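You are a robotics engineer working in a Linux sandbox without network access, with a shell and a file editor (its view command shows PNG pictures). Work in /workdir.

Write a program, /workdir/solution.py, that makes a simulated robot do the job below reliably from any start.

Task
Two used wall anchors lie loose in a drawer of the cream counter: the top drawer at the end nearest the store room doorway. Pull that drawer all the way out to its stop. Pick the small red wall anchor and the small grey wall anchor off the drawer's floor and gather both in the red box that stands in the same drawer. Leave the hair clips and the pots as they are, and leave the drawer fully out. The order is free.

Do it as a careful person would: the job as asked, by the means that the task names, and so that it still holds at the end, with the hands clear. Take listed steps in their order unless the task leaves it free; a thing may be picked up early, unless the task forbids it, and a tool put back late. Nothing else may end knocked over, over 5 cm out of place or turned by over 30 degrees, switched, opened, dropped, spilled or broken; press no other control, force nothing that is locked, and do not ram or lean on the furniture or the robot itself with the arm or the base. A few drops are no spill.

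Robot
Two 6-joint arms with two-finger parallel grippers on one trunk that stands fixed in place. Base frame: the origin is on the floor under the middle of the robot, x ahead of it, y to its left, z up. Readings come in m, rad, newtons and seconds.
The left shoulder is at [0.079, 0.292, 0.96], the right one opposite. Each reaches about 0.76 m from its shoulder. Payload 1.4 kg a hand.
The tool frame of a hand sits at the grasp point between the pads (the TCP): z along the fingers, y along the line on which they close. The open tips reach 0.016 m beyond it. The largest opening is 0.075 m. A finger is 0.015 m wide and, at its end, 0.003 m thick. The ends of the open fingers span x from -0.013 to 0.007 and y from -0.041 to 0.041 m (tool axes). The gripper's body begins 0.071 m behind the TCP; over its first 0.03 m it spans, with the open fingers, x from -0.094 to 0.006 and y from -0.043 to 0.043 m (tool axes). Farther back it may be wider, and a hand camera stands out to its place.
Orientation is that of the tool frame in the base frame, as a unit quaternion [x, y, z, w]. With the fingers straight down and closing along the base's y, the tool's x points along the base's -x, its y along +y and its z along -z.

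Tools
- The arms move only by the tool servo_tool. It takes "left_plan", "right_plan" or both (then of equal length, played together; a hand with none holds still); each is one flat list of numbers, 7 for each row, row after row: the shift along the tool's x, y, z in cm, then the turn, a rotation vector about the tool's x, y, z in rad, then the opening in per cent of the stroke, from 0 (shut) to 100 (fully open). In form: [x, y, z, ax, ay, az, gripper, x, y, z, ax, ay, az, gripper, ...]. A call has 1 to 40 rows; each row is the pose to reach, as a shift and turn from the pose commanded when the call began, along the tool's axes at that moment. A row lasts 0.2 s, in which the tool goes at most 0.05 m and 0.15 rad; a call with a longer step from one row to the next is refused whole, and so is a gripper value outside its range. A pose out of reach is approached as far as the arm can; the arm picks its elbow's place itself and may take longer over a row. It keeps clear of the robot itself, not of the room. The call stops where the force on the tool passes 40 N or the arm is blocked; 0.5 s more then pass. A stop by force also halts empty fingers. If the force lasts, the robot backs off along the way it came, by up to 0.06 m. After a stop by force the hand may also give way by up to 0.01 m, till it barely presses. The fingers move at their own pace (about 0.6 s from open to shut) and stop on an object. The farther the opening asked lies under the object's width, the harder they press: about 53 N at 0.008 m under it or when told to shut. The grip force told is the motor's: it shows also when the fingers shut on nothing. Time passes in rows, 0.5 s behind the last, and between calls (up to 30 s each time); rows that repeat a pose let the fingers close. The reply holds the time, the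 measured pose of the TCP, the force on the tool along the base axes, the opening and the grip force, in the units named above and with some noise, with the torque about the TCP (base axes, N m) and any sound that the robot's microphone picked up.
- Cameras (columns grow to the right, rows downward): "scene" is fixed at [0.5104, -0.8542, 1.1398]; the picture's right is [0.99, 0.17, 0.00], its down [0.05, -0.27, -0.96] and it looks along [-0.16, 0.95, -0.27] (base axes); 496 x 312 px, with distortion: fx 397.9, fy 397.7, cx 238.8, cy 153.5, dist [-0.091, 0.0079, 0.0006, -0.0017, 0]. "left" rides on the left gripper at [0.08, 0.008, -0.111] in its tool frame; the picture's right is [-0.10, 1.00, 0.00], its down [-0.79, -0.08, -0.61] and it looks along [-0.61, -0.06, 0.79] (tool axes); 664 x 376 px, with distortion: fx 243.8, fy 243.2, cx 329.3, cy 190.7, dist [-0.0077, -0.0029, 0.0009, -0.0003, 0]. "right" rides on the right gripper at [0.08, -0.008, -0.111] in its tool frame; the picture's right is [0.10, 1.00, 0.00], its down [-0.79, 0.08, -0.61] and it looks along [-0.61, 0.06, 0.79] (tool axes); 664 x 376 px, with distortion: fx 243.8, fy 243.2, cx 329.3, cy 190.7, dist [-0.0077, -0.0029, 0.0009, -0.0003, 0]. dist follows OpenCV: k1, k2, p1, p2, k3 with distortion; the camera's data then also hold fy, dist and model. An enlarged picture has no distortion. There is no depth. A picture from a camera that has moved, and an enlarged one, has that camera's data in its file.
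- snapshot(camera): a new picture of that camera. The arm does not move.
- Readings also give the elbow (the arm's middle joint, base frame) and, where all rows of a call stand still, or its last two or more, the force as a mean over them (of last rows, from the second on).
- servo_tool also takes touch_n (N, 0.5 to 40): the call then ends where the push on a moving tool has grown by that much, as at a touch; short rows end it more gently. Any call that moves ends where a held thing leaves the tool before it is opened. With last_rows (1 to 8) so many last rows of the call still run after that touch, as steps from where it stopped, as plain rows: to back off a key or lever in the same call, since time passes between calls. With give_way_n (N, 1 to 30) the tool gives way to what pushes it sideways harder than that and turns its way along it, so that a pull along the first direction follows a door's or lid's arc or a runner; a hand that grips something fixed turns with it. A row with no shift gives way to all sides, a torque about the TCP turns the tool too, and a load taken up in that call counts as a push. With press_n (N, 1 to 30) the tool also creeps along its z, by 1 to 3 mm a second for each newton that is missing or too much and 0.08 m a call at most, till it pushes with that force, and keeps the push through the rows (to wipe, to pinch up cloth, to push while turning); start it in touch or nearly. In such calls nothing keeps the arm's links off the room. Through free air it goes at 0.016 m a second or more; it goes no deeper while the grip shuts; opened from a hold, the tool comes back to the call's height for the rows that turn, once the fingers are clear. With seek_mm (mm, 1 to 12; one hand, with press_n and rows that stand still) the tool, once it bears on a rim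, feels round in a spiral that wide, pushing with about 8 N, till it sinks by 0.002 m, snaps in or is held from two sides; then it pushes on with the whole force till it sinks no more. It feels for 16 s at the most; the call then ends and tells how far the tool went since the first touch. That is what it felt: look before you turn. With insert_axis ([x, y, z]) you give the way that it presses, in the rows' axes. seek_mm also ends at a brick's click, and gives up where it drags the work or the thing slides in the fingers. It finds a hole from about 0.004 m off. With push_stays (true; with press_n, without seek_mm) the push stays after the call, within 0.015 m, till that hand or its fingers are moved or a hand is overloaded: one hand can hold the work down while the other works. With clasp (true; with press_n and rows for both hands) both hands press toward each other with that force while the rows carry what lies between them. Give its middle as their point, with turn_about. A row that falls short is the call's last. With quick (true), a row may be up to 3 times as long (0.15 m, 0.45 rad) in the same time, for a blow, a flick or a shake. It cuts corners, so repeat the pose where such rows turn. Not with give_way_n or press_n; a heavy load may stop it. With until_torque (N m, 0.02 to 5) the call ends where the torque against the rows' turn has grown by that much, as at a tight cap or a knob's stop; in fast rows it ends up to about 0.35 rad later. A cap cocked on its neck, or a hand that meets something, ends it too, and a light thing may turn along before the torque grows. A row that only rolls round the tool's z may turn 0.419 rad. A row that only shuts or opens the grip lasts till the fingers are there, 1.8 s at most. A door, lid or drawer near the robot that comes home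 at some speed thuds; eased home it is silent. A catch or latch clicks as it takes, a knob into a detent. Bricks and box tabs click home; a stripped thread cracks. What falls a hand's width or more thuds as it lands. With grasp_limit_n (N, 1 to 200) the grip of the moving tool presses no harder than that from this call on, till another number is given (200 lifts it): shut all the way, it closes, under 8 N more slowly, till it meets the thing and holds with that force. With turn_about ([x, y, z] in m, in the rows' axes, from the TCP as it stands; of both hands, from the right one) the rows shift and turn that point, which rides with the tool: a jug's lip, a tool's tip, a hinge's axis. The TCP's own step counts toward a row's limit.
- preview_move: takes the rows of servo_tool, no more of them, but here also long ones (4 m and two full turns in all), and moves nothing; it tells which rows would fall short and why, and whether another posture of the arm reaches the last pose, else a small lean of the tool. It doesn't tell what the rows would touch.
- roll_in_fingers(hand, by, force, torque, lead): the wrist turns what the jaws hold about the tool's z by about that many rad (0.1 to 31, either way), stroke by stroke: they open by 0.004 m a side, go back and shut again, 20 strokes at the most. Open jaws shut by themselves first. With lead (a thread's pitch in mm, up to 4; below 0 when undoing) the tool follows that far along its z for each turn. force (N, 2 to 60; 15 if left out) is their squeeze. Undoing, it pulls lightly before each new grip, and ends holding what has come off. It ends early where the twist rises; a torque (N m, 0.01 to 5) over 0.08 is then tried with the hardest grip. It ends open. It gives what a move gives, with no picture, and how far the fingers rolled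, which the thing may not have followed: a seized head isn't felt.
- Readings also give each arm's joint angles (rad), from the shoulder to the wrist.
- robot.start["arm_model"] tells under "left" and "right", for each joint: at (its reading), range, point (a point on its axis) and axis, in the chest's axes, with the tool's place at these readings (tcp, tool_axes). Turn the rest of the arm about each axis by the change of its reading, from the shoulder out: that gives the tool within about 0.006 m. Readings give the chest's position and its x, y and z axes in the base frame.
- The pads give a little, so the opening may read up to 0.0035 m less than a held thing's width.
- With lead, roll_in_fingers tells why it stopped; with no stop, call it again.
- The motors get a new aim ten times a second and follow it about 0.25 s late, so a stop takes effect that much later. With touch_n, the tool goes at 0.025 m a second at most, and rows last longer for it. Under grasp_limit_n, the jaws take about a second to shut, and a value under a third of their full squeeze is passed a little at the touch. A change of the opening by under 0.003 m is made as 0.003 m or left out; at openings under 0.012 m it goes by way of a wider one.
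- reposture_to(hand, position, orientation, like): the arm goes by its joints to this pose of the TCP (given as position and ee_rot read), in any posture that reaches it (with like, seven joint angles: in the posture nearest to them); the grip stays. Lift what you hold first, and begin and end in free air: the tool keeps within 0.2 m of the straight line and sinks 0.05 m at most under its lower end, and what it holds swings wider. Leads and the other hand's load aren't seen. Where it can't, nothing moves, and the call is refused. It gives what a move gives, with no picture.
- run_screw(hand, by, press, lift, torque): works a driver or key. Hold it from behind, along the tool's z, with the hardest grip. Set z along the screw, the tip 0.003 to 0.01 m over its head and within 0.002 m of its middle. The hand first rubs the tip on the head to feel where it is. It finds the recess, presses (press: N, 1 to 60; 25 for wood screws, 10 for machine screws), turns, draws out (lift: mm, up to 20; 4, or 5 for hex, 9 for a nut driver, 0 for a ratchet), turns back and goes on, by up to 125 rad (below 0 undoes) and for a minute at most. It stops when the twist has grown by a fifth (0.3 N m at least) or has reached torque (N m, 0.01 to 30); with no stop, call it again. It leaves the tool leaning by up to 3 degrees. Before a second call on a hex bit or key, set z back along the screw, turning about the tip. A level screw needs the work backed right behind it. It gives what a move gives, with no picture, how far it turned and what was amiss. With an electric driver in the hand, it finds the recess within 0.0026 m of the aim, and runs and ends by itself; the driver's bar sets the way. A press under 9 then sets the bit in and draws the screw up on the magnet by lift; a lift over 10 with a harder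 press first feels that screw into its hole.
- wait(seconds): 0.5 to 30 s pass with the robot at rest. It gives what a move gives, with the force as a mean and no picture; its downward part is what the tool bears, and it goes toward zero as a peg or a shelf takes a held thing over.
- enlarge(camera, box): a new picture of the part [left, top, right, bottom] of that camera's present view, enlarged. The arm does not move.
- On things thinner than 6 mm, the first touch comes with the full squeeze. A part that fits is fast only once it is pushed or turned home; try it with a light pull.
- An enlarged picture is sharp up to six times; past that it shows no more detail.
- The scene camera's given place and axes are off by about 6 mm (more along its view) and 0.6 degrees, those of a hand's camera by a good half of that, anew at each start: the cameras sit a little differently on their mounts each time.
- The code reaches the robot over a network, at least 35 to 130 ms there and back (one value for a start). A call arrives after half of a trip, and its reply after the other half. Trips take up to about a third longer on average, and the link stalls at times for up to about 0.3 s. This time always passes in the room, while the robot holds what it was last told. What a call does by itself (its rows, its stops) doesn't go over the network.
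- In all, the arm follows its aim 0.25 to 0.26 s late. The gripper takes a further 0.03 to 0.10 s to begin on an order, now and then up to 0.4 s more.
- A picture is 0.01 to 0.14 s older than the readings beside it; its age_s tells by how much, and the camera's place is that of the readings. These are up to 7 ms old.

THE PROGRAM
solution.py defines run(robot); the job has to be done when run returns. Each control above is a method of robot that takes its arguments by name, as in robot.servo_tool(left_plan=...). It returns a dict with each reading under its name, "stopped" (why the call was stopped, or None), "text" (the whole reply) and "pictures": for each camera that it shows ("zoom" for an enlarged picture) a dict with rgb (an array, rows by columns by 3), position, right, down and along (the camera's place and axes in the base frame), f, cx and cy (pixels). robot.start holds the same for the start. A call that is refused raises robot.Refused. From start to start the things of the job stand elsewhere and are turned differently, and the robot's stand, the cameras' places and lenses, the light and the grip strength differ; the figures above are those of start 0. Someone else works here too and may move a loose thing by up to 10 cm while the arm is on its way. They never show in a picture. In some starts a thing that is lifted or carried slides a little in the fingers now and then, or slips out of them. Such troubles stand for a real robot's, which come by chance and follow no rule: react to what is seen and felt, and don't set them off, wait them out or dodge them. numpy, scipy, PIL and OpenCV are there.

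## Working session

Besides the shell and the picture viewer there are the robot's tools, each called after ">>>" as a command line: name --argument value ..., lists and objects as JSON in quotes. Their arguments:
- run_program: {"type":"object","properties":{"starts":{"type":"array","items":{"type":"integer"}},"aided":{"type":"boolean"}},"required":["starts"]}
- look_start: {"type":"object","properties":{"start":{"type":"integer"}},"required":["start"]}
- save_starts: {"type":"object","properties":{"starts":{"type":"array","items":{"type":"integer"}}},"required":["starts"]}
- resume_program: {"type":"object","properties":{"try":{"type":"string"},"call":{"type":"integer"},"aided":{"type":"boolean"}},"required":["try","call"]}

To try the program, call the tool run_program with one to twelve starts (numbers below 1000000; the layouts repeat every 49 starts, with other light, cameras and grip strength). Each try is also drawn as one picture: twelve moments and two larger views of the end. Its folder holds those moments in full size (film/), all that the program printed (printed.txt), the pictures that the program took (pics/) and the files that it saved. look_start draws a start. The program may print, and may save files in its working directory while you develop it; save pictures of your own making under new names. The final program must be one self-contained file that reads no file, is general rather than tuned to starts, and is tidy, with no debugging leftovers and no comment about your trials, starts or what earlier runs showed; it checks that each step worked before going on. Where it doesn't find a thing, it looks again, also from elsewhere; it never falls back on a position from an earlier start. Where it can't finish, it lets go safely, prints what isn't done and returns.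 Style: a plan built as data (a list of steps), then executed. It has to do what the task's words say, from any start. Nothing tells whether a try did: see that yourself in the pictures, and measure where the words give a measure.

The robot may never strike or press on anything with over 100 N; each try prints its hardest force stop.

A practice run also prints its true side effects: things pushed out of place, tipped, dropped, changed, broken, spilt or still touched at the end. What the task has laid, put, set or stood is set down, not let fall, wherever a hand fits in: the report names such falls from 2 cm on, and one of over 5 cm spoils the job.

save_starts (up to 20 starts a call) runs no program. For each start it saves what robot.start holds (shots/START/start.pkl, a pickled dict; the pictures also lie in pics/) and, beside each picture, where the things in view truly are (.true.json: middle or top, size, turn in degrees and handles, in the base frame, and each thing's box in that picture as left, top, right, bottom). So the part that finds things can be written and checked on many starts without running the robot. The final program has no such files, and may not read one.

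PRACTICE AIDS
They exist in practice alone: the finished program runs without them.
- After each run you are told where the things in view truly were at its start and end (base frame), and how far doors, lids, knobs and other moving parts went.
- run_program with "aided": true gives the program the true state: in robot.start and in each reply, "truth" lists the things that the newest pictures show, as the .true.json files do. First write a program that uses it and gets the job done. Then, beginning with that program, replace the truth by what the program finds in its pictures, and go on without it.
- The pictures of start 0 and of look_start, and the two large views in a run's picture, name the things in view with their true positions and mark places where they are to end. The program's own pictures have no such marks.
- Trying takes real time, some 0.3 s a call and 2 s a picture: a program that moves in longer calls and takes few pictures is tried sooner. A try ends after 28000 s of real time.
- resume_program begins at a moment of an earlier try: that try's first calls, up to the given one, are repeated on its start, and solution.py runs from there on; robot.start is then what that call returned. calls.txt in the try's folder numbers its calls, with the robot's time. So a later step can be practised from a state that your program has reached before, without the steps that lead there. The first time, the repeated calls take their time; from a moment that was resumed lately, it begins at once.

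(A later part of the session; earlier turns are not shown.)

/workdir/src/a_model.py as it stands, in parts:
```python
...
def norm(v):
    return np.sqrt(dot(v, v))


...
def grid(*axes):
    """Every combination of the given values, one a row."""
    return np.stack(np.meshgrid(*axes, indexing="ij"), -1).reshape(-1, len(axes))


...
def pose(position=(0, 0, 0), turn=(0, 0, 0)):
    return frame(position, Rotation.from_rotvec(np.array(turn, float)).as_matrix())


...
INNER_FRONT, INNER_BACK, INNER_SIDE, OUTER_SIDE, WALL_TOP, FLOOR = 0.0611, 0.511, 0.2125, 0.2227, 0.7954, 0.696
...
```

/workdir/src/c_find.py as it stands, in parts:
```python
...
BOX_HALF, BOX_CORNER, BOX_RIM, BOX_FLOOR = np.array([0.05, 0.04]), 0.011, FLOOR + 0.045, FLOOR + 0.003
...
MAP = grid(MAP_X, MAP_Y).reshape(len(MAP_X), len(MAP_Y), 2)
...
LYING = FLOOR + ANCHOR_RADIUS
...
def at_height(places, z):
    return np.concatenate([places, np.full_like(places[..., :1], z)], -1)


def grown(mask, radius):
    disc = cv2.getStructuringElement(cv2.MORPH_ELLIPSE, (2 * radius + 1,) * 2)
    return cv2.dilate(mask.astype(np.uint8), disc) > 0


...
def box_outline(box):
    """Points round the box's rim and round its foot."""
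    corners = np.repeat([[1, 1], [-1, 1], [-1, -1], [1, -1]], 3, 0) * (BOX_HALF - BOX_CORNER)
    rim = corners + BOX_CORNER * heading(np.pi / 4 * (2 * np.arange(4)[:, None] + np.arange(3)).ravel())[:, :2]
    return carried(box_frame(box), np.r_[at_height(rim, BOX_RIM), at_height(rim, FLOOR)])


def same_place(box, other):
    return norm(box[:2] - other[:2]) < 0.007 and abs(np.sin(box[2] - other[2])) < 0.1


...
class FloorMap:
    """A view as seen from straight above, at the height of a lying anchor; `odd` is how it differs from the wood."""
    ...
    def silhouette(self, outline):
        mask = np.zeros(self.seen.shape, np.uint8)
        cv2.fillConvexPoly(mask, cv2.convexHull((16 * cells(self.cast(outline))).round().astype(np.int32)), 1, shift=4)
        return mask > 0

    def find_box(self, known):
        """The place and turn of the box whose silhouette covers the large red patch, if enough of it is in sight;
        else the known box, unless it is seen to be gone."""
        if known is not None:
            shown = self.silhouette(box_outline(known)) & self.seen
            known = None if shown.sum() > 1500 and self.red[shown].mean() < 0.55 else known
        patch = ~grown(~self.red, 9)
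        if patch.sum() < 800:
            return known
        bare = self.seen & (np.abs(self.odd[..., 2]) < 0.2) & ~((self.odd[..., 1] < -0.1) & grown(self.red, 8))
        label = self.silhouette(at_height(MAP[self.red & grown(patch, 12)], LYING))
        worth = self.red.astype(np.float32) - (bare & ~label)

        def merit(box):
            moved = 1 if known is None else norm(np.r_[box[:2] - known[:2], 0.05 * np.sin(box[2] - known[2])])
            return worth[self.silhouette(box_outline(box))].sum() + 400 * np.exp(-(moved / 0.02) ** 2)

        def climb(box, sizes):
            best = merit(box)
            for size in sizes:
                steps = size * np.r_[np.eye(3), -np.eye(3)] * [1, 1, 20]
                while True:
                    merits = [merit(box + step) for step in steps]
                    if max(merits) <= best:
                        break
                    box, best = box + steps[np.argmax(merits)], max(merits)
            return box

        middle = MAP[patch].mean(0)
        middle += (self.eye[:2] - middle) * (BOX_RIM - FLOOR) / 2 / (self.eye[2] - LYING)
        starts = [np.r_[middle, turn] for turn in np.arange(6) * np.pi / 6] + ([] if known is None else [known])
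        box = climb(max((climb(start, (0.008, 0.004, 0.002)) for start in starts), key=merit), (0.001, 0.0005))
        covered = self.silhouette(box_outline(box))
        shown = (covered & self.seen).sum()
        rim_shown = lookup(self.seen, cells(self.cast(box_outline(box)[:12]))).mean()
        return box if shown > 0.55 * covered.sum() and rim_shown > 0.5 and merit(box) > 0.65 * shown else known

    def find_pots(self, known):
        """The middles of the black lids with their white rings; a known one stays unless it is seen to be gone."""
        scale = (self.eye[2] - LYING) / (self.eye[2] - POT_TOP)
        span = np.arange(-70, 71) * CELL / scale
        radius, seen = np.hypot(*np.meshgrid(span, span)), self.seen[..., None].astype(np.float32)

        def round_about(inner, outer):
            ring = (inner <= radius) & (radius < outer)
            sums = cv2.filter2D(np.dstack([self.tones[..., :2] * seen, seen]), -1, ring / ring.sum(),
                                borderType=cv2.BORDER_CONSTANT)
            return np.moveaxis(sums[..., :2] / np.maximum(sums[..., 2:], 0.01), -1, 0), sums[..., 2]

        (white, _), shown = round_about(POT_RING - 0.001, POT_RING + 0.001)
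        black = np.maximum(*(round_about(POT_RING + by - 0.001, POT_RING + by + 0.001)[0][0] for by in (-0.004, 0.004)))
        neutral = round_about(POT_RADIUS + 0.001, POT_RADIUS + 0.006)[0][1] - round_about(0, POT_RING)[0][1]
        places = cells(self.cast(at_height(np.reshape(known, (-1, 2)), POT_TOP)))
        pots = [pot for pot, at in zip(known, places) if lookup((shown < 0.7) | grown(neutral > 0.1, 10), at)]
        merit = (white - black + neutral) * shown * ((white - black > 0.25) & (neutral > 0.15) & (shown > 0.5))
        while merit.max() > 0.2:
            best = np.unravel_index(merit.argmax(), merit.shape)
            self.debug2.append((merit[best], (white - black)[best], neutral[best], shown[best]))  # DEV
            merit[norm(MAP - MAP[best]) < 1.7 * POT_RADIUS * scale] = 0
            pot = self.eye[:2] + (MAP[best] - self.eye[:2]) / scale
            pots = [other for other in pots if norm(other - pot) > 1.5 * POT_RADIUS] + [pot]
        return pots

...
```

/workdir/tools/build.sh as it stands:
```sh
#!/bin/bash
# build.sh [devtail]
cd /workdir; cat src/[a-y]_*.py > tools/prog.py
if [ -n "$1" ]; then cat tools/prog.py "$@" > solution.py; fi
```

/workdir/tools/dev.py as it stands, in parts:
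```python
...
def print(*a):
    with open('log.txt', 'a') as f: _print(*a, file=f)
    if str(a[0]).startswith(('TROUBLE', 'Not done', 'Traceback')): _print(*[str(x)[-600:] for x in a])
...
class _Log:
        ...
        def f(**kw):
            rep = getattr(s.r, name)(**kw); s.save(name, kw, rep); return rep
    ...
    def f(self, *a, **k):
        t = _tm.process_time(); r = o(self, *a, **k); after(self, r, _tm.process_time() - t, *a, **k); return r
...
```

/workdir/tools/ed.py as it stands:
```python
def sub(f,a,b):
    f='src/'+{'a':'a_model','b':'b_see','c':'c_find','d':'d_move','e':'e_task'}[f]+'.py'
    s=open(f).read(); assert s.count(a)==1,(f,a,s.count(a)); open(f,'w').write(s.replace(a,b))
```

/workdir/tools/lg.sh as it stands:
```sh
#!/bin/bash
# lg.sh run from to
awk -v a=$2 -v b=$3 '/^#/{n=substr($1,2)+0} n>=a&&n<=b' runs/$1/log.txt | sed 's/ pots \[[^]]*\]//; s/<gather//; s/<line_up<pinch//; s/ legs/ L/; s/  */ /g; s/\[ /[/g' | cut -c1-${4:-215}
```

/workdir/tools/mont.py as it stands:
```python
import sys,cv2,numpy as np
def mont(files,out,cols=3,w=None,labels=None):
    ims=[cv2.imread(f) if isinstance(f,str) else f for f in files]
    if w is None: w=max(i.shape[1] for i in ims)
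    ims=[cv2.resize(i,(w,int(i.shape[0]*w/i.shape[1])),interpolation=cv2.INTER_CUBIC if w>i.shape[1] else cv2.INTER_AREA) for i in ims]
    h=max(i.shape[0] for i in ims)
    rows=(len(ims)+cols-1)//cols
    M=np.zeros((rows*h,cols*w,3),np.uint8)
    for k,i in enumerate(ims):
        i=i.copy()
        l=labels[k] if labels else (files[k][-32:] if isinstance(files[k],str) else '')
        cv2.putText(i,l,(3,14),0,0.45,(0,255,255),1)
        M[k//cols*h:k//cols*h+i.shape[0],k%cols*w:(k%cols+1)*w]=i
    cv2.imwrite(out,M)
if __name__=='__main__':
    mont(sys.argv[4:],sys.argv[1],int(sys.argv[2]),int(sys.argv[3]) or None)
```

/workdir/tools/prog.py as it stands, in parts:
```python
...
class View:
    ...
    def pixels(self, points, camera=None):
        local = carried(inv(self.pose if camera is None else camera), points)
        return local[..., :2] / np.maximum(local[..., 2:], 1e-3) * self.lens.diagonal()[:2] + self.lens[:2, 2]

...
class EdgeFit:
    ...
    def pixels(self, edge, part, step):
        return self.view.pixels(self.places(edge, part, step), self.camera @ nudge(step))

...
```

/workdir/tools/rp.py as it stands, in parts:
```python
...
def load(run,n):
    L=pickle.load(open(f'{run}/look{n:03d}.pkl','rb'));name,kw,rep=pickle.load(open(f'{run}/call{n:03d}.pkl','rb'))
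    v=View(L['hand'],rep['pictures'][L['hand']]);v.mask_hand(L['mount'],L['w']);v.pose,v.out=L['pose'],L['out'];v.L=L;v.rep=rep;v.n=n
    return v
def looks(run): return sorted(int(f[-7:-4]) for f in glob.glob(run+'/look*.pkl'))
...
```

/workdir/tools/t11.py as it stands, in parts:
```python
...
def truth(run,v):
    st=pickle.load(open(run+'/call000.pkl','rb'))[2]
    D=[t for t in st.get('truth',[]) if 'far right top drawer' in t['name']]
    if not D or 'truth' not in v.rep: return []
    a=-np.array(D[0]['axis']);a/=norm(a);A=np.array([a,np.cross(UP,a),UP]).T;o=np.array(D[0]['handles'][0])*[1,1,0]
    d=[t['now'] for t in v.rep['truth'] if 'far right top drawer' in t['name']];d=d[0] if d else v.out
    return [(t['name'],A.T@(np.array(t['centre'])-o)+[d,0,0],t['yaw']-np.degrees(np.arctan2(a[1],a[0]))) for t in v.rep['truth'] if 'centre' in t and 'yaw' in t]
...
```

```bash
cd /workdir && ls runs | tail -30; tools/lg.sh 012_start7 28 130 230 | grep -v "settle<\|travel<" | head -90; cat tools/rp.py tools/t13.py
```

```text
002_start1
005_start0
006_start15
006_start2
006_start20
006_start4
007_start24
008_start15
008_start2
009_start15
009_start2
009_start3
009_start5
009_start6
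009_start7
010_start15
010_start2
010_start3
010_start5
010_start6
010_start7
011_start2
012_start10
012_start11
012_start12
012_start7
012_start8
012_start9
#28 LOOK l True 313/320 chi4 step [-2.6 0.4 -1. ] [0.1 0.1 0. ] out 389.4 box(121 -129 y105) red(233 -61 y141 n1) grey(269 -199 y4 n2) TRUE out 390.0 w(234 -60 700 y141) s(123 -128 719 y105) w(267 -197 700 y5) 3.6s
#30 LOOK l True 258/276 chi2 step [1.1 0.6 -1. ] [0.2 -0.1 0. ] out 389.6 box(121 -129 y105) red(234 -60 y141 n2) grey(269 -198 y5 n3) TRUE out 390.0 w(234 -60 700 y141) s(123 -128 719 y105) w(267 -197 700 y5) 2.8s
 GRASP left yaw,lean,roll [180. 5. 4.] off 0.0 open 0.028 cost 0.33 z 713.7 2.0s
#32 LOOK l True 115/146 chi4 step [3.4 -0.9 1.6] [0.1 0.1 0.1] out 389.5 box(120 -128 y105) red(232 -60 y140 n3) grey(269 -198 y5 n3) TRUE out 390.0 w(234 -60 700 y141) s(123 -128 719 y105) w(267 -197 700 y5) 3.4s
#34 LOOK l True 65/83 chi0 step [-0.6 -0.2 0.1] [0.1 0. 0.1] out 389.5 box(120 -128 y105) red(231 -61 y141 n4) grey(269 -198 y5 n3) TRUE out 390.0 w(234 -60 700 y141) s(123 -128 719 y105) w(267 -197 700 y5) 2.9s
#38 LOOK l False 23/41 chi0 step [0.2 -0.6 0.1] [0.1 0. 0. ] out 389.5 box(120 -128 y105) red(231 -61 y141 n5) grey(269 -198 y5 n3) TRUE out 390.0 w(234 -60 700 y141) s(123 -128 719 y105) 2.9s
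#39 t125 l touch_down<take L1 at [229.2 -60.6 713.8] lag [2.2 0.6 10.4] 0.4d F [-4.6 6.5 2.8] w 27.9 
#40 t127 l take L1 at [229.2 -62.3 713.8] lag [2.3 -1.1 11. ] 0.4d F [-4.2 5.5 3.1] w 7.5 
 RELEASE [12. 0.] [-90. 10. 0.] z 719.9 1.3s
#41 t131 l carry_to_box L1 at [227.6 -58.8 771.5] lag [-2.3 2.5 -10.2] 1.1d F [2.4 -1.2 -1.9] w 7.5 
#43 LOOK l True 128/146 chi4 step [0.8 0.9 2.5] [0.2 0.3 0.3] out 389.5 box(122 -129 y105) grey(268 -199 y4 n4) TRUE out 390.0 w(120 -114 763 y91) s(123 -128 719 y105) w(267 -197 700 y5) 2.9s
#47 t147 l touch_down<lower L1 at [118.5 -114.8 718.8] lag [2.2 -2.4 6.1] 0.7d F [-0.5 0.3 2.2] w 7.5 
#48 t149 l grip<let_go L1 at [117.9 -114.7 717.9] lag [1.6 -2.3 5.2] 0.7d F [0. -0.7 1.7] w 17.3 
#49 t152 l back_off<let_go L1 at [116.1 -111. 780.1] lag [-1.8 3.7 -8.9] 1.1d F [-2.7 2.2 -1. ] w 17.3 
#50 LOOK l True 136/151 chi1 step [-0.3 0.9 1.2] [0. 0. 0.1] out 389.5 box(122 -130 y105) grey(269 -199 y5 n5) TRUE out 390.0 w(119 -116 703 y93) s(123 -128 719 y105) w(267 -197 700 y5) 2.8s
 GRASP right yaw,lean,roll [-95. 0. 0.] off 3.000000000000001 open 0.056 cost 3.75 z 712.0 4.5s
#53 LOOK r True 200/228 chi9 step [7.4 -3.5 0.9] [-0.2 -0.5 -0.1] out 390.0 box(114 -132 y109) grey(269 -199 y5 n5) TRUE out 390.0 w(119 -116 703 y93) s(123 -128 719 y105) w(267 -197 700 y5) 2.9s
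#55 LOOK r True 128/149 chi3 step [0.1 -1.6 -0.2] [0.2 0.1 0.5] out 390.0 box(83 -92 y0) grey(269 -199 y5 n5) TRUE out 390.0 w(119 -116 703 y93) s(123 -128 719 y105) w(267 -197 700 y5) 2.5s
#59 LOOK r True 82/98 chi2 step [-0.7 0.5 0.9] [-0. 0.1 0.2] out 390.1 box(83 -92 y0) grey(269 -199 y5 n5) TRUE out 390.0 w(119 -116 703 y93) s(123 -128 719 y105) w(267 -197 700 y5) 2.4s
#60 t196 r touch_down<take L1 at [269. -196.1 717.9] lag [4.6 0.4 17.9] 0.6d F [-0.6 0.4 5.8] w 56.1 
#61 t198 r touch_down<take L1 at [269. -196.6 717. ] lag [4.6 -0.2 28. ] 0.7d F [-5.4 -2.5 12. ] w 56.1 
TROUBLE put the grey anchor in the box - the fingers did not reach the drawer's floor
 GRASP right yaw,lean,roll [-95. 0. 0.] off 3.000000000000001 open 0.056 cost 3.84 z 712.0 5.8s
#64 LOOK r True 138/158 chi1 step [-0.8 0.4 -0. ] [0.1 -0. -0.2] out 390.2 box(86 -103 y0) grey(269 -199 y5 n5) TRUE out 389.9 w(119 -116 703 y93) s(123 -128 719 y105) w(267 -198 700 y6) 2.5s
#68 LOOK r True 82/96 chi1 step [0.1 0.8 0.8] [0. 0.2 0.1] out 390.2 box(86 -103 y0) grey(269 -199 y5 n5) TRUE out 389.9 w(119 -116 703 y93) s(123 -128 719 y105) w(267 -198 700 y6) 2.4s
#69 t223 r touch_down<take L1 at [267.4 -196.4 710.3] lag [2.5 -0.6 9.8] 0.6d F [-5.6 -2.2 3.3] w 56.1 
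#70 t225 r take L1 at [267.6 -196.1 710.5] lag [2.7 -0.3 9.9] 0.8d F [-2. -1. 3.8] w 36.7 
TROUBLE put the grey anchor in the box - there is no room to reach into the box
#71 t231 r touch_down<lower<recover L1 at [267.9 -196.6 710.4] lag [2.2 -0.9 9.3] 0.8d F [-4.1 -1.9 4.4] w 36.7 
#72 t233 r grip<let_go<recover L1 at [270.2 -196. 710.7] lag [4.5 -0.2 9.6] 1.3d F [-4.8 -2.6 3.3] w 46.9 
#73 t236 r back_off<let_go<recover L1 at [265.8 -198.7 780.1] lag [-4.4 -2.7 -8.9] 1.4d F [-0.3 -0.2 -2.5] w 46.9 
#75 LOOK r True 232/261 chi9 step [-5.2 -0.3 2. ] [0.1 0.6 -0.3] out 390.8 box(86 -103 y0) grey(275 -199 y3 n1) TRUE out 390.0 w(119 -116 703 y93) s(123 -128 719 y105) w(274 -198 700 y2) 3.1s
#77 LOOK r True 199/234 chi3 step [0.6 -0.6 -3.3] [-0.1 0.4 0.3] out 390.7 box(86 -103 y0) grey(273 -199 y2 n2) TRUE out 390.0 w(119 -116 703 y93) s(123 -128 719 y105) w(274 -198 700 y2) 2.9s
 GRASP right yaw,lean,roll [-90. -5. 0.] off 3.000000000000001 open 0.056 cost 4.45 z 712.3 5.2s
#80 LOOK r True 195/227 chi4 step [2.5 -0.2 -1.5] [0.1 -0.6 0.3] out 390.8 box(112 -133 y107) grey(273 -199 y2 n2) TRUE out 390.0 w(119 -116 703 y93) s(123 -128 719 y105) w(274 -198 700 y2) 3.0s
#82 LOOK r True 156/175 chi4 step [0.9 1.3 1.7] [0.2 0.4 -0.1] out 390.8 box(109 -132 y111) grey(273 -199 y2 n2) TRUE out 390.0 w(119 -116 703 y93) s(123 -128 719 y105) w(274 -198 700 y2) 2.4s
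#87 LOOK r True 95/115 chi1 step [0.3 0. -0.4] [0.1 0.1 0.2] out 390.8 box(109 -132 y111) grey(273 -199 y2 n2) TRUE out 390.0 w(119 -116 703 y93) s(123 -128 719 y105) w(274 -198 700 y2) 2.4s
#88 t296 r touch_down<take L1 at [273.5 -195.3 711.9] lag [0.2 0.8 9.9] 0.2d F [-6.7 -3.5 4.1] w 56.1 
#89 t298 r take L1 at [274.6 -194.9 711.7] lag [1.3 1.1 9.7] 0.4d F [-2.8 -1.1 4.2] w 36.7 
TROUBLE put the grey anchor in the box - there is no room to reach into the box
#90 t304 r touch_down<lower<recover L1 at [274.7 -195. 711.8] lag [3.2 1.5 10.3] 0.5d F [3. 2. 3.2] w 36.7 
#91 t306 r grip<let_go<recover L1 at [277.3 -194.8 712.3] lag [5.8 1.8 10.8] 1.1d F [0.6 2.5 3.7] w 46.6 
#92 t309 r back_off<let_go<recover L1 at [275.8 -196.3 783.1] lag [-1.5 -1.5 -5.9] 0.5d F [4.9 2.8 -1.4] w 46.9 
#95 LOOK l True 236/263 chi7 step [1.8 -1.1 -3.6] [-0.5 -0.2 -0.4] out 390.7 box(122 -130 y105) grey(282 -200 y0 n1) TRUE out 390.0 w(119 -116 703 y93) s(123 -128 719 y105) w(281 -197 700 y2) 3.4s
#97 LOOK l True 183/222 chi3 step [-1. -0.4 2.4] [0.3 -0.1 -0.1] out 390.9 box(122 -130 y105) grey(281 -198 y1 n2) TRUE out 390.0 w(119 -116 703 y93) s(123 -128 719 y105) w(281 -197 700 y2) 2.9s
 GRASP left yaw,lean,roll [170. 30. -20.] off 0.0 open 0.02 cost 4.47 z 716.4 5.5s
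#99 LOOK l True 106/122 chi5 step [3.3 1.4 2.3] [-0.2 0.2 0.2] out 391.0 box(122 -130 y105) grey(281 -198 y1 n2) TRUE out 390.0 w(119 -116 703 y93) s(123 -128 719 y105) w(281 -197 700 y2) 2.3s
#101 LOOK l True 97/111 chi8 step [-2. -1.8 -1.4] [0.7 0.2 0.3] out 391.0 box(122 -130 y105) grey(280 -198 y1 n3) TRUE out 390.0 w(119 -116 703 y93) s(123 -128 719 y105) w(281 -197 700 y2) 2.0s
#106 LOOK l True 44/62 chi0 step [-0.1 -0.5 0.3] [-0.1 0.1 -0. ] out 391.0 box(122 -130 y105) grey(280 -198 y1 n3) TRUE out 390.0 w(119 -116 703 y93) s(123 -128 719 y105) w(281 -197 700 y2) 1.4s
#107 t369 l touch_down<take L1 at [273.2 -191.3 715.3] lag [3.7 -2.9 13.4] 1.0d F [-1.8 2.4 2.8] w 20.1 
#108 t371 l take L1 at [277. -196. 719.1] lag [7.5 -7.6 18.8] 2.1d F [-1.7 2. 4.6] w 0.0 
#109 t373 l grip<take L1 at [276.8 -191.3 715.3] lag [7.3 -2.9 15. ] 1.4d F [-0.7 0.8 3.7] w 20.1 
#110 t376 l back_off<take L1 at [274.6 -188.3 760.7] lag [-2.2 3. -12.6] 1.3d F [2.9 -2.2 -2.6] w 20.1 
TROUBLE put the grey anchor in the box - the fingers missed the anchor
#112 LOOK l True 249/273 chi7 step [-0.1 -0.7 -3. ] [-0. -0.6 -0.2] out 390.3 box(122 -130 y105) grey(287 -194 y174 n1) TRUE out 389.0 w(119 -116 703 y93) s(123 -128 719 y105) w(284 -192 700 y175) 2.3s
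#114 LOOK l True 121/147 chi2 step [0.1 -0.4 -0.1] [0.3 0.1 -0.3] out 390.2 box(122 -130 y105) grey(287 -193 y174 n2) TRUE out 389.0 w(119 -116 703 y93) s(123 -128 719 y105) w(284 -192 700 y175) 2.1s
 GRASP right yaw,lean,roll [180. 25. -20.] off 0.0 open 0.028 cost 3.41 z 717.9 3.0s
#117 LOOK r True 104/124 chi5 step [-0.6 2.2 -0. ] [-0.3 0.8 -0.2] out 390.3 box(122 -130 y105) grey(287 -193 y174 n2) TRUE out 389.0 w(284 -192 700 y175) 2.1s
#119 LOOK r True 82/91 chi2 step [-0.6 -1.7 0.8] [0.2 0.1 -0. ] out 390.3 box(122 -130 y105) grey(283 -192 y175 n3) TRUE out 389.0 w(284 -192 700 y175) 1.9s
#123 LOOK r True 69/86 chi6 step [-1.6 -1.4 2. ] [-0.2 -0.1 0.2] out 390.3 box(122 -130 y105) grey(280 -192 y175 n4) TRUE out 389.0 w(284 -192 700 y175) 1.3s
#124 t430 r touch_down<take L1 at [275.8 -186.3 716.9] lag [5. 0.1 11. ] 0.7d F [-1.6 -0.6 4.8] w 27.5 
#125 t432 r take L1 at [275.2 -187.7 715.3] lag [4.4 -1.3 12.4] 0.6d F [0.1 -0.2 4.7] w 6.5 
 RELEASE [-12. -9.] [90. 20. -10.] z 721.9 0.8s
#126 t435 r carry_to_box L1 at [270.6 -190.5 777.2] lag [-3.5 -4.8 -8.6] 1.2d F [0.5 -1.9 -2.8] w 6.5 
#128 LOOK r True 199/223 chi10 step [-3.3 -2.4 -1. ] [0.8 0.1 0.5] out 390.9 box(122 -131 y105) TRUE out 389.0 w(119 -116 703 y93) s(123 -128 719 y105) w(137 -143 762 y84) 2.6s
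"""replay helpers: load looks of a run"""
import sys;sys.path.insert(0,'tools')
from prog import *
import pickle,glob,time,os
from mont import mont
np.set_printoptions(precision=1,suppress=True,linewidth=220)
def load(run,n):
    L=pickle.load(open(f'{run}/look{n:03d}.pkl','rb'));name,kw,rep=pickle.load(open(f'{run}/call{n:03d}.pkl','rb'))
    v=View(L['hand'],rep['pictures'][L['hand']]);v.mask_hand(L['mount'],L['w']);v.pose,v.out=L['pose'],L['out'];v.L=L;v.rep=rep;v.n=n
    return v
def looks(run): return sorted(int(f[-7:-4]) for f in glob.glob(run+'/look*.pkl'))
def overlay(v,k=1.5):
    im=cv2.resize(v.rgb[:,:,::-1],None,fx=k,fy=k,interpolation=cv2.INTER_CUBIC)
    m=cv2.resize(v.blocked,im.shape[1::-1]);im[cv2.morphologyEx(m,cv2.MORPH_GRADIENT,np.ones((2,2)))>0]=(255,255,0)
    f=EdgeFit(v,None,v.pose,v.out,np.eye(7),np.zeros((0,2,3)));s=np.zeros(7);e,p=f.stations(s)
    if len(e):
        t,nr,pl=f.measure(e,p,s,3);at=f.pixels(e,p,s);ok=(pl>0)&(np.abs(dot(at-t,nr))<1)
        for u,o in zip(at,ok): cv2.circle(im,tuple(np.round(((u+0.5)*k-0.5)*16).astype(int)),20,(0,255,0) if o else (255,0,255),-1,cv2.LINE_AA,4)
    return im
if __name__=='__main__':
    run=sys.argv[1];ns=[int(a) for a in sys.argv[2:]]
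    mont([overlay(load(run,n)) for n in ns],'view/a.png',2,labels=[str(n) for n in ns])
from t11 import *
run=sys.argv[1];ns=[int(a) for a in sys.argv[2:]];ims=[]
for n in ns:
    v=load(run,n);C=Contents();C.update(v);o=ortho(v);f=v.floor
    for nm,X,y in truth(run,v):
        if 'spent' in nm: cv2.polylines(o,[cv2.convexHull(cells(f.cast(box_outline([X[0],X[1],np.radians(y)]))).round().astype(np.int32))],True,(0,255,0))
    if C.box is not None: cv2.polylines(o,[cv2.convexHull(cells(f.cast(box_outline(C.box))).round().astype(np.int32))],True,(255,0,0))
    o2=o.copy();o2[f.red]=(255,0,255)
    ims+= [cv2.resize(v.rgb[:,:,::-1],(880,500)),np.hstack([o[::-1,::-1],o2[::-1,::-1]])[:500,:880]]
    print(n,f.eye*1000,C.box)
mont([cv2.resize(i,(880,500)) for i in ims],'view/a.png',2)
```

```bash
cd /workdir && tools/build.sh && python3 tools/t13.py runs/012_start7 53 55 75
```

```text
53 [ 264.3 -275.6  952.5] [ 0.1 -0.1  1.9]
55 [ 275.8 -277.7  874.1] [ 0.1 -0.1  1.8]
75 [  89.  -172.9 1006.2] None
```

View /workdir/view/a.png

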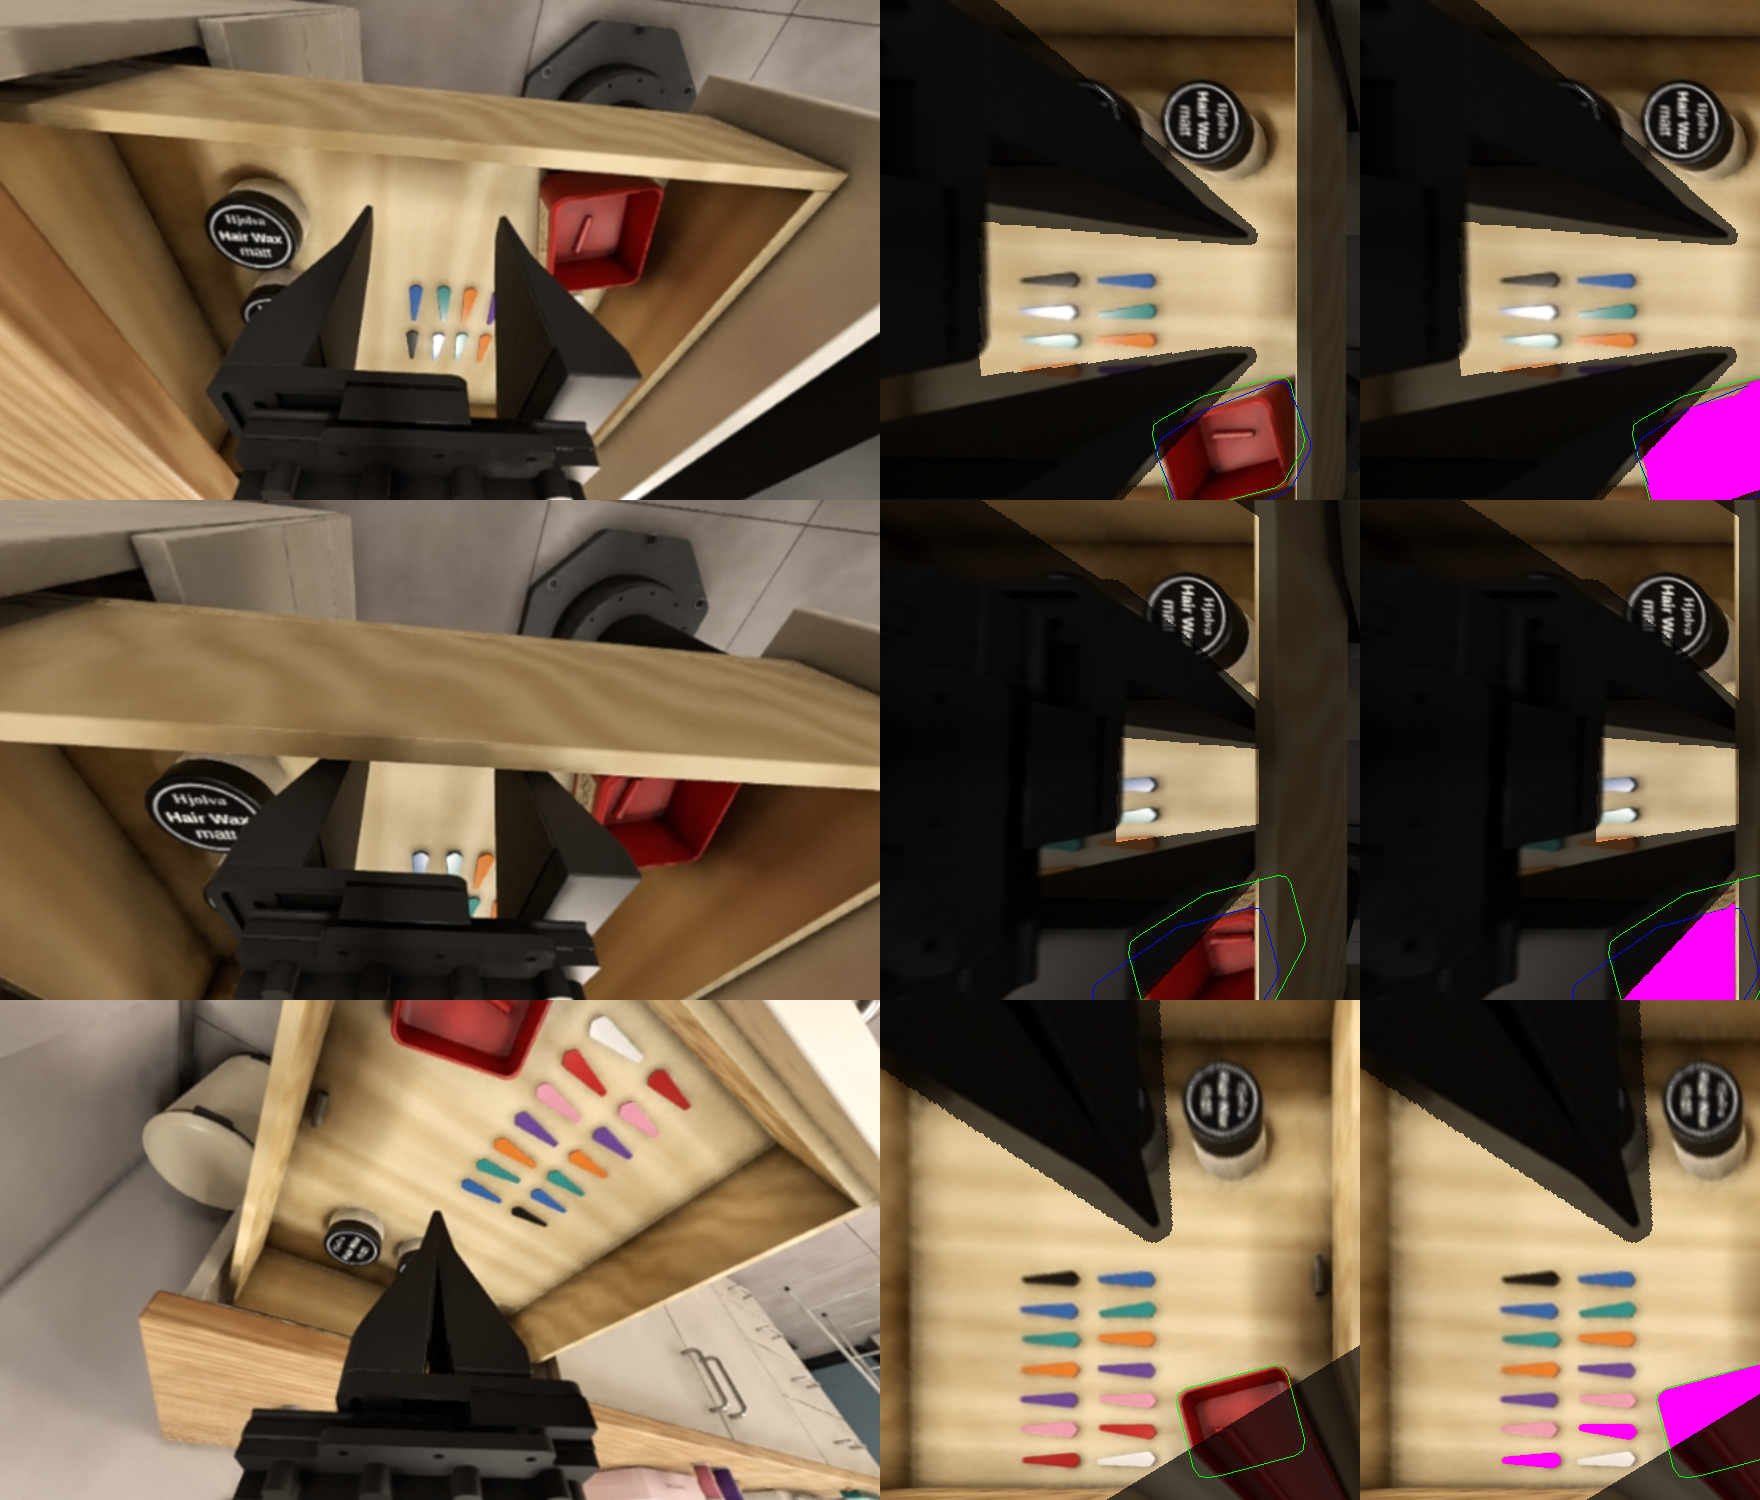

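```bash
cd /workdir && cp -r src src_v3 && python3 - <<'E'
import sys;sys.path.insert(0,'tools')
from ed import sub
s=open('src/c_find.py').read()
a=s.index('    def find_box(self, known):'); b=s.index('    def find_pots(self, known):')
new='''    def find_box(self, known):
        """The place and turn of the box whose silhouette covers the large red patch, if the view leaves no doubt;
        else the known box, unless it is seen to be gone."""
        if known is not None:
            shown = self.silhouette(box_outline(known)) & self.seen
            known = None if shown.sum() > 1500 and self.red[shown].mean() < 0.55 else known
        patch = ~grown(~self.red, 9)
        if patch.sum() < 800:
            return known
        bare = (np.abs(self.odd[..., 2]) < 0.2) & ~((self.odd[..., 1] < -0.1) & grown(self.red, 8))
        label = self.silhouette(at_height(MAP[self.red & grown(patch, 12)], LYING))
        worth = self.red.astype(np.float32) - (bare & ~label & ~grown(~self.seen, 5))

        def merit(box):
            outline = box_outline(box)
            moved = 1 if known is None else norm(np.r_[box[:2] - known[:2], 0.05 * np.sin(box[2] - known[2])])
            in_wall = max(INNER_FRONT - outline[:, 0].min(), np.abs(outline[:, 1]).max() - INNER_SIDE, 0.004) - 0.004
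            return worth[self.silhouette(outline)].sum() + 400 * np.exp(-(moved / 0.02) ** 2) - 2e5 * in_wall

        def climb(box, sizes):
            best = merit(box)
            for size in sizes:
                steps = size * np.r_[np.eye(3), -np.eye(3)] * [1, 1, 20]
                while True:
                    merits = [merit(box + step) for step in steps]
                    if max(merits) <= best:
                        break
                    box, best = box + steps[np.argmax(merits)], max(merits)
            return box

        middle = MAP[patch].mean(0)
        middle += (self.eye[:2] - middle) * (BOX_RIM - FLOOR) / 2 / (self.eye[2] - LYING)
        starts = [np.r_[middle, turn] for turn in np.arange(6) * np.pi / 6] + ([] if known is None else [known])
        fits = [climb(start, (0.008, 0.004, 0.002)) for start in starts]
        box = climb(max(fits, key=merit), (0.001, 0.0005))
        rivals = [*fits, *(box + grid(*[[-0.0071, 0, 0.0071]] * 2, [-0.15, 0, 0.15]))]
        lead = merit(box) - max(merit(rival) for rival in rivals if not same_place(rival, box))
        self.debug3 = box, lead, merit(box), (self.silhouette(box_outline(box)) & self.seen).sum(), None if known is None else merit(box) - merit(known)  # DEV
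        if lead > 150 and merit(box) > 0.65 * (self.silhouette(box_outline(box)) & self.seen).sum():
            return box
        return None if known is None or merit(known) < merit(box) - 600 else known

'''
open('src/c_find.py','w').write(s[:a]+new+s[b:])
E
tools/build.sh; cat > tools/t19.py <<'E'
from t11 import *
import multiprocessing as mp
def one(a):
    run,n=a
    v=load(run,n)
    if v.out<0.15 or not v.L['fitted']: return None
    T=[np.array([X[0],X[1],np.radians(y)]) for nm,X,y in truth(run,v) if 'spent' in nm]
    if not T: return None
    T=T[0];f=FloorMap(v)
    if f.eye[2]<WALL_TOP or v.pose[2,3]<BOX_RIM+0.02: return None
    rng=np.random.default_rng(n);res=[]
    an=rng.uniform(0,6.28);d=rng.uniform(0.02,0.1)
    for k in None,T+[0.002,-0.002,0.02],T+[d*np.cos(an),d*np.sin(an),rng.normal(0,0.2)]:
        f.debug3=None;b=f.find_box(k)
        res.append((None if b is None else (norm(b[:2]-T[:2])*1000,np.degrees(np.arcsin(abs(np.sin(b[2]-T[2]))))),b is k,f.debug3))
    return run,n,res,(f.silhouette(box_outline(T))&f.seen).sum()
if __name__=='__main__':
    jobs=[(r,n) for r in sys.argv[1:] for n in looks(r)]
    with mp.Pool(2) as p: R=[r for r in p.map(one,jobs) if r]
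    pickle.dump(R,open('view/box.pkl','wb'))
    for i,nm in enumerate(['none','true','moved']):
        acc=[r for r in R if r[2][i][0] is not None and not r[2][i][1]];kept=[r for r in R if r[2][i][0] is not None and r[2][i][1]];no=[r for r in R if r[2][i][0] is None]
        e=np.array([r[2][i][0] for r in acc])
        print(nm,'accepted',len(acc),'kept',len(kept),'none',len(no),'err med/95/max',np.percentile(e,[50,95,100],axis=0).T)
        for r in acc:
            if r[2][i][0][0]>5 or r[2][i][0][1]>6: print('   bad',r[0],r[1],np.array(r[2][i][0]),np.array(r[2][i][2][1:4]),r[3])
        if i==1:
            for r in no: print('   lost',r[0],r[1],r[2][i][2],r[3])
        if i==0: print('   unaccepted seen areas',sorted(r[3] for r in no)[-25:])
        if i==2: print('   kept seen areas',sorted(r[3] for r in kept)[-25:])
E
export OMP_NUM_THREADS=1; time python3 tools/t19.py runs/010_* runs/011_* runs/012_*
```

```text
none accepted 151 kept 0 none 81 err med/95/max [[ 2.4  8.4 12.5]
 [ 0.8  4.  11.1]]
   bad runs/010_start15 32 [5.8 1.5] [  456. 17557. 17890.] 17649
   bad runs/010_start15 64 [9.6 2. ] [  214.  9357. 10343.] 9039
   bad runs/010_start15 75 [12.5  5.2] [ 185. 6429. 7708.] 6207
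   bad runs/010_start15 77 [5.2 1. ] [  293. 10384. 11032.] 10325
   bad runs/010_start2 29 [7.4 4.7] [  241. 18390. 18654.] 19517
   bad runs/010_start2 35 [6.2 2.2] [  226. 18291. 18597.] 19340
   bad runs/010_start2 39 [7.8 0.8] [  273. 18564. 18620.] 19779
   bad runs/010_start7 32 [8.1 1.5] [  373. 10224. 10791.] 12234
   bad runs/010_start7 36 [7.7 2. ] [ 185. 7797. 8864.] 10468
   bad runs/012_start10 34 [6.1 0.8] [  378. 12982. 15975.] 16895
   bad runs/012_start10 62 [9.5 1.5] [  519. 10830. 12061.] 12767
   bad runs/012_start10 68 [9.5 1.1] [  539. 10003. 11136.] 11845
   bad runs/012_start12 59 [5.1 1.1] [  200. 11996. 13236.] 13496
   bad runs/012_start12 64 [5.8 0.6] [  454. 10124. 10794.] 10256
   bad runs/012_start12 71 [6. 1.] [  594. 10742. 11285.] 10860
   bad runs/012_start7 34 [7.3 0.8] [  349. 10603. 11286.] 12481
   bad runs/012_start8 31 [12.  4.] [  168.  10348.9 10669. ] 11770
   bad runs/012_start8 33 [10.6  1.7] [  318. 10261. 10555.] 12215
   bad runs/012_start8 42 [11.   2.5] [  366. 11680. 11847.] 12570
   bad runs/012_start8 56 [8.8 4.2] [  433. 11774. 12227.] 12107
   bad runs/012_start8 58 [6.3 4. ] [  269. 13376. 13918.] 14028
   bad runs/012_start8 74 [ 6.  11.1] [ 161. 8429. 9233.] 9006
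   unaccepted seen areas [np.int64(7246), np.int64(7374), np.int64(7487), np.int64(8269), np.int64(9597), np.int64(9865), np.int64(9962), np.int64(10800), np.int64(10944), np.int64(11128), np.int64(11475), np.int64(11848), np.int64(11923), np.int64(12050), np.int64(12103), np.int64(12540), np.int64(12571), np.int64(12734), np.int64(12985), np.int64(13089), np.int64(13292), np.int64(13627), np.int64(14163), np.int64(14300), np.int64(16659)]
true accepted 163 kept 54 none 15 err med/95/max [[ 2.4  7.8 12. ]
 [ 0.6  2.3  4.6]]
   bad runs/010_start15 32 [5.1 0.1] [  505.5 17910.8 17898. ] 17649
   bad runs/010_start15 36 [5.1 1.7] [  276.2 18655.4 18541. ] 18223
   bad runs/010_start15 64 [9.6 2. ] [  329.   9651.8 10343. ] 9039
   bad runs/010_start15 75 [10.1  2.3] [ 232.8 6668.4 7529. ] 6207
   bad runs/010_start2 29 [6.8 4. ] [  222.3 18719.5 18733. ] 19517
   bad runs/010_start2 35 [6.9 1. ] [  296.5 18663.6 18480. ] 19340
   bad runs/010_start2 39 [7.8 0.8] [  207.6 18885.  18620. ] 19779
   bad runs/010_start3 33 [8.7 2.3] [  344.6 15183.9 15309. ] 16659
   bad runs/010_start7 32 [7.1 1.5] [  430.4 10538.8 10967. ] 12234
   bad runs/010_start7 36 [7.7 2.2] [ 220.1 8111.7 8851. ] 10468
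   bad runs/012_start10 34 [6.1 0.8] [  423.8 13360.4 15975. ] 16895
   bad runs/012_start10 62 [9.5 1.5] [  577.3 11121.3 12061. ] 12767
   bad runs/012_start10 68 [9.5 1.1] [  594.6 10294.6 11136. ] 11845
   bad runs/012_start11 33 [7.3 0.3] [ 307.7 3491.7 3335. ] 4072
   bad runs/012_start12 64 [5.7 0.9] [  532.1 10523.6 10777. ] 10256
   bad runs/012_start12 71 [5.6 1.1] [  627.7 11127.  11247. ] 10860
   bad runs/012_start7 34 [6.8 1.1] [  363.9 10934.6 11387. ] 12481
   bad runs/012_start8 31 [12.  4.] [  185.6 10580.9 10669. ] 11770
   bad runs/012_start8 33 [10.6  1.7] [  345.4 10531.1 10555. ] 12215
   bad runs/012_start8 42 [10.2  1.1] [  430.7 11962.8 11904. ] 12570
   bad runs/012_start8 56 [6.3 3.4] [  216.9 12055.5 12045. ] 12107
   bad runs/012_start8 58 [6.3 4.2] [  264.7 13708.6 13921. ] 14028
   lost runs/010_start15 66 None 7155
   lost runs/010_start3 66 (array([ 0.1, -0.1,  1.4]), np.float64(252.58186080375526), np.float64(8798.441824348864), np.int64(13619), np.float64(1140.4418243488635)) 14163
   lost runs/010_start5 16 None 2600
   lost runs/010_start7 63 (array([ 0.1, -0.1,  1.9]), np.float64(85.12529074438498), np.float64(10778.059103576908), np.int64(11418), np.float64(1051.0591035769085)) 9865
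   lost runs/010_start7 65 (array([ 0.1, -0.1,  1.8]), np.float64(79.91551237121894), np.float64(11197.409115460014), np.int64(11680), np.float64(929.4091154600137)) 10944
   lost runs/010_start7 80 (array([ 0.1, -0.1,  1.9]), np.float64(114.17885769111126), np.float64(12301.567183347952), np.int64(13190), np.float64(1275.5671833479519)) 11848
   lost runs/010_start7 82 (array([ 0.1, -0.1,  1.8]), np.float64(123.35203912313591), np.float64(11895.759459809864), np.int64(12531), np.float64(943.759459809864)) 11923
   lost runs/010_start7 111 (array([ 0.1, -0.1,  1.9]), np.float64(105.41752699721656), np.float64(13152.05406072634), np.int64(14179), np.float64(1258.0540607263392)) 13089
   lost runs/010_start7 113 (array([ 0.1, -0.1,  1.8]), np.float64(128.21406508332802), np.float64(12811.901174759534), np.int64(13764), np.float64(1049.9011747595341)) 13292
   lost runs/010_start7 128 (array([ 0.1, -0.1,  1.9]), np.float64(144.138272688293), np.float64(13413.103469650785), np.int64(14417), np.float64(1206.103469650785)) 13627
   lost runs/010_start7 130 (array([ 0.1, -0.1,  1.8]), np.float64(117.27076765726633), np.float64(13465.197950505762), np.int64(14598), np.float64(1022.1979505057625)) 14300
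   lost runs/012_start7 53 (array([ 0.1, -0.1,  1.9]), np.float64(131.81058763539477), np.float64(12761.14797901908), np.int64(13572), np.float64(1318.1479790190806)) 12734
   lost runs/012_start7 64 (array([ 0.1, -0.1,  1.8]), np.float64(40.640825706968826), np.float64(11008.78452302581), np.int64(11859), np.float64(765.7845230258099)) 11475
   lost runs/012_start7 80 (array([ 0.1, -0.1,  1.9]), np.float64(85.40258190531677), np.float64(12427.60982954444), np.int64(13274), np.float64(1139.6098295444408)) 12103
   lost runs/012_start7 82 (array([ 0.1, -0.1,  1.9]), np.float64(120.39603289012484), np.float64(12921.187192317671), np.int64(13700), np.float64(1142.1871923176714)) 12985
moved accepted 154 kept 24 none 54 err med/95/max [[ 2.3  8.4 13.3]
 [ 0.7  4.  11.1]]
   bad runs/010_start15 32 [6.2 1.3] [  490. 17555. 17910.] 17649
   bad runs/010_start15 64 [9.6 2. ] [  214.  9357. 10343.] 9039
   bad runs/010_start15 75 [13.3  6.2] [ 167.8 6429.  7754. ] 6207
   bad runs/010_start15 77 [5.2 1. ] [  293. 10384. 11032.] 10325
   bad runs/010_start2 29 [7.4 4.7] [  241. 18390. 18654.] 19517
   bad runs/010_start2 35 [7.2 0.6] [  251.  18318.1 18433. ] 19340
   bad runs/010_start2 39 [7.8 0.8] [  273.  18564.2 18620. ] 19779
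   bad runs/010_start7 32 [8.1 1.5] [  373. 10224. 10791.] 12234
   bad runs/010_start7 36 [7.7 2. ] [ 185. 7797. 8864.] 10468
   bad runs/012_start10 34 [6.1 0.8] [  378. 12982. 15975.] 16895
   bad runs/012_start10 62 [9.5 1.5] [  519. 10830. 12061.] 12767
   bad runs/012_start10 68 [9.7 1. ] [  516.  9997. 11190.] 11845
   bad runs/012_start11 43 [5.1 0.5] [  490.3 15581.4 15728. ] 15922
   bad runs/012_start12 59 [5.1 1.1] [  200. 11996. 13236.] 13496
   bad runs/012_start12 64 [5.8 0.6] [  454. 10124. 10794.] 10256
   bad runs/012_start12 71 [5.9 1.6] [  561. 10738. 11269.] 10860
   bad runs/012_start7 34 [7.3 0.8] [  349. 10603. 11286.] 12481
   bad runs/012_start7 152 [5.6 3.6] [  324.7 14392.6 16633. ] 16601
   bad runs/012_start8 31 [12.  4.] [  162.1 10362.2 10669. ] 11770
   bad runs/012_start8 33 [10.6  1.7] [  317.9 10261.1 10555. ] 12215
   bad runs/012_start8 42 [11.   2.5] [  366.1 11680.1 11847. ] 12570
   bad runs/012_start8 56 [9.  4.2] [  414.4 11822.9 12124. ] 12107
   bad runs/012_start8 58 [6.3 4. ] [  269. 13376. 13918.] 14028
   bad runs/012_start8 74 [ 6.  11.1] [ 161. 8429. 9233.] 9006
   kept seen areas [np.int64(0), np.int64(0), np.int64(0), np.int64(0), np.int64(0), np.int64(0), np.int64(0), np.int64(0), np.int64(0), np.int64(0), np.int64(0), np.int64(227), np.int64(583), np.int64(977), np.int64(1114), np.int64(1895), np.int64(2217), np.int64(2345), np.int64(2600), np.int64(2956), np.int64(3904), np.int64(3961), np.int64(4170), np.int64(4224)]
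real	3m15.307s
user	5m38.445s
sys	0m14.281s
```

```bash
cd /workdir && cat > tools/t13.py <<'E'
from t11 import *
ims=[]
for a in sys.argv[1:]:
    run,n=a.split(':');run='runs/'+run;n=int(n)
    v=load(run,n);f=FloorMap(v);v.floor=f;f.debug3=None;f.find_box(None)
    im=v.rgb[:,:,::-1].copy();k=3;im=cv2.resize(im,None,fx=k,fy=k,interpolation=cv2.INTER_CUBIC)
    def draw(b,c):
        P=v.pixels(box_outline(b)-[v.out,0,0]);P=((P+0.5)*k).round().astype(np.int32)
        cv2.polylines(im,[P[:12]],True,c);cv2.polylines(im,[cv2.convexHull(P)],True,c);return P
    for nm,X,y in truth(run,v):
        if 'spent' in nm: P=draw([X[0],X[1],np.radians(y)],(0,255,0))
    if f.debug3: draw(f.debug3[0],(255,255,0))
    c=P.mean(0).astype(int);c=np.clip(c,[300,280],[im.shape[1]-300,im.shape[0]-280])
    ims.append(im[c[1]-280:c[1]+280,c[0]-300:c[0]+300]);print(a,f.eye*1000,v.L['hand'])
mont(ims,'view/a.png',3,labels=sys.argv[1:])
E
python3 tools/t13.py 012_start8:31 012_start8:33 012_start8:42 012_start10:62 012_start7:53 010_start2:39
```

```text
012_start8:31 [145.8   8.9 916.5] left
012_start8:33 [139.8   7.5 867. ] left
012_start8:42 [126.2 -22.6 847.4] left
012_start10:62 [ 174.4 -261.9  856.9] right
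012_start7:53 [ 264.3 -275.6  952.5] right
010_start2:39 [280.1   6.6 804.5] left
```

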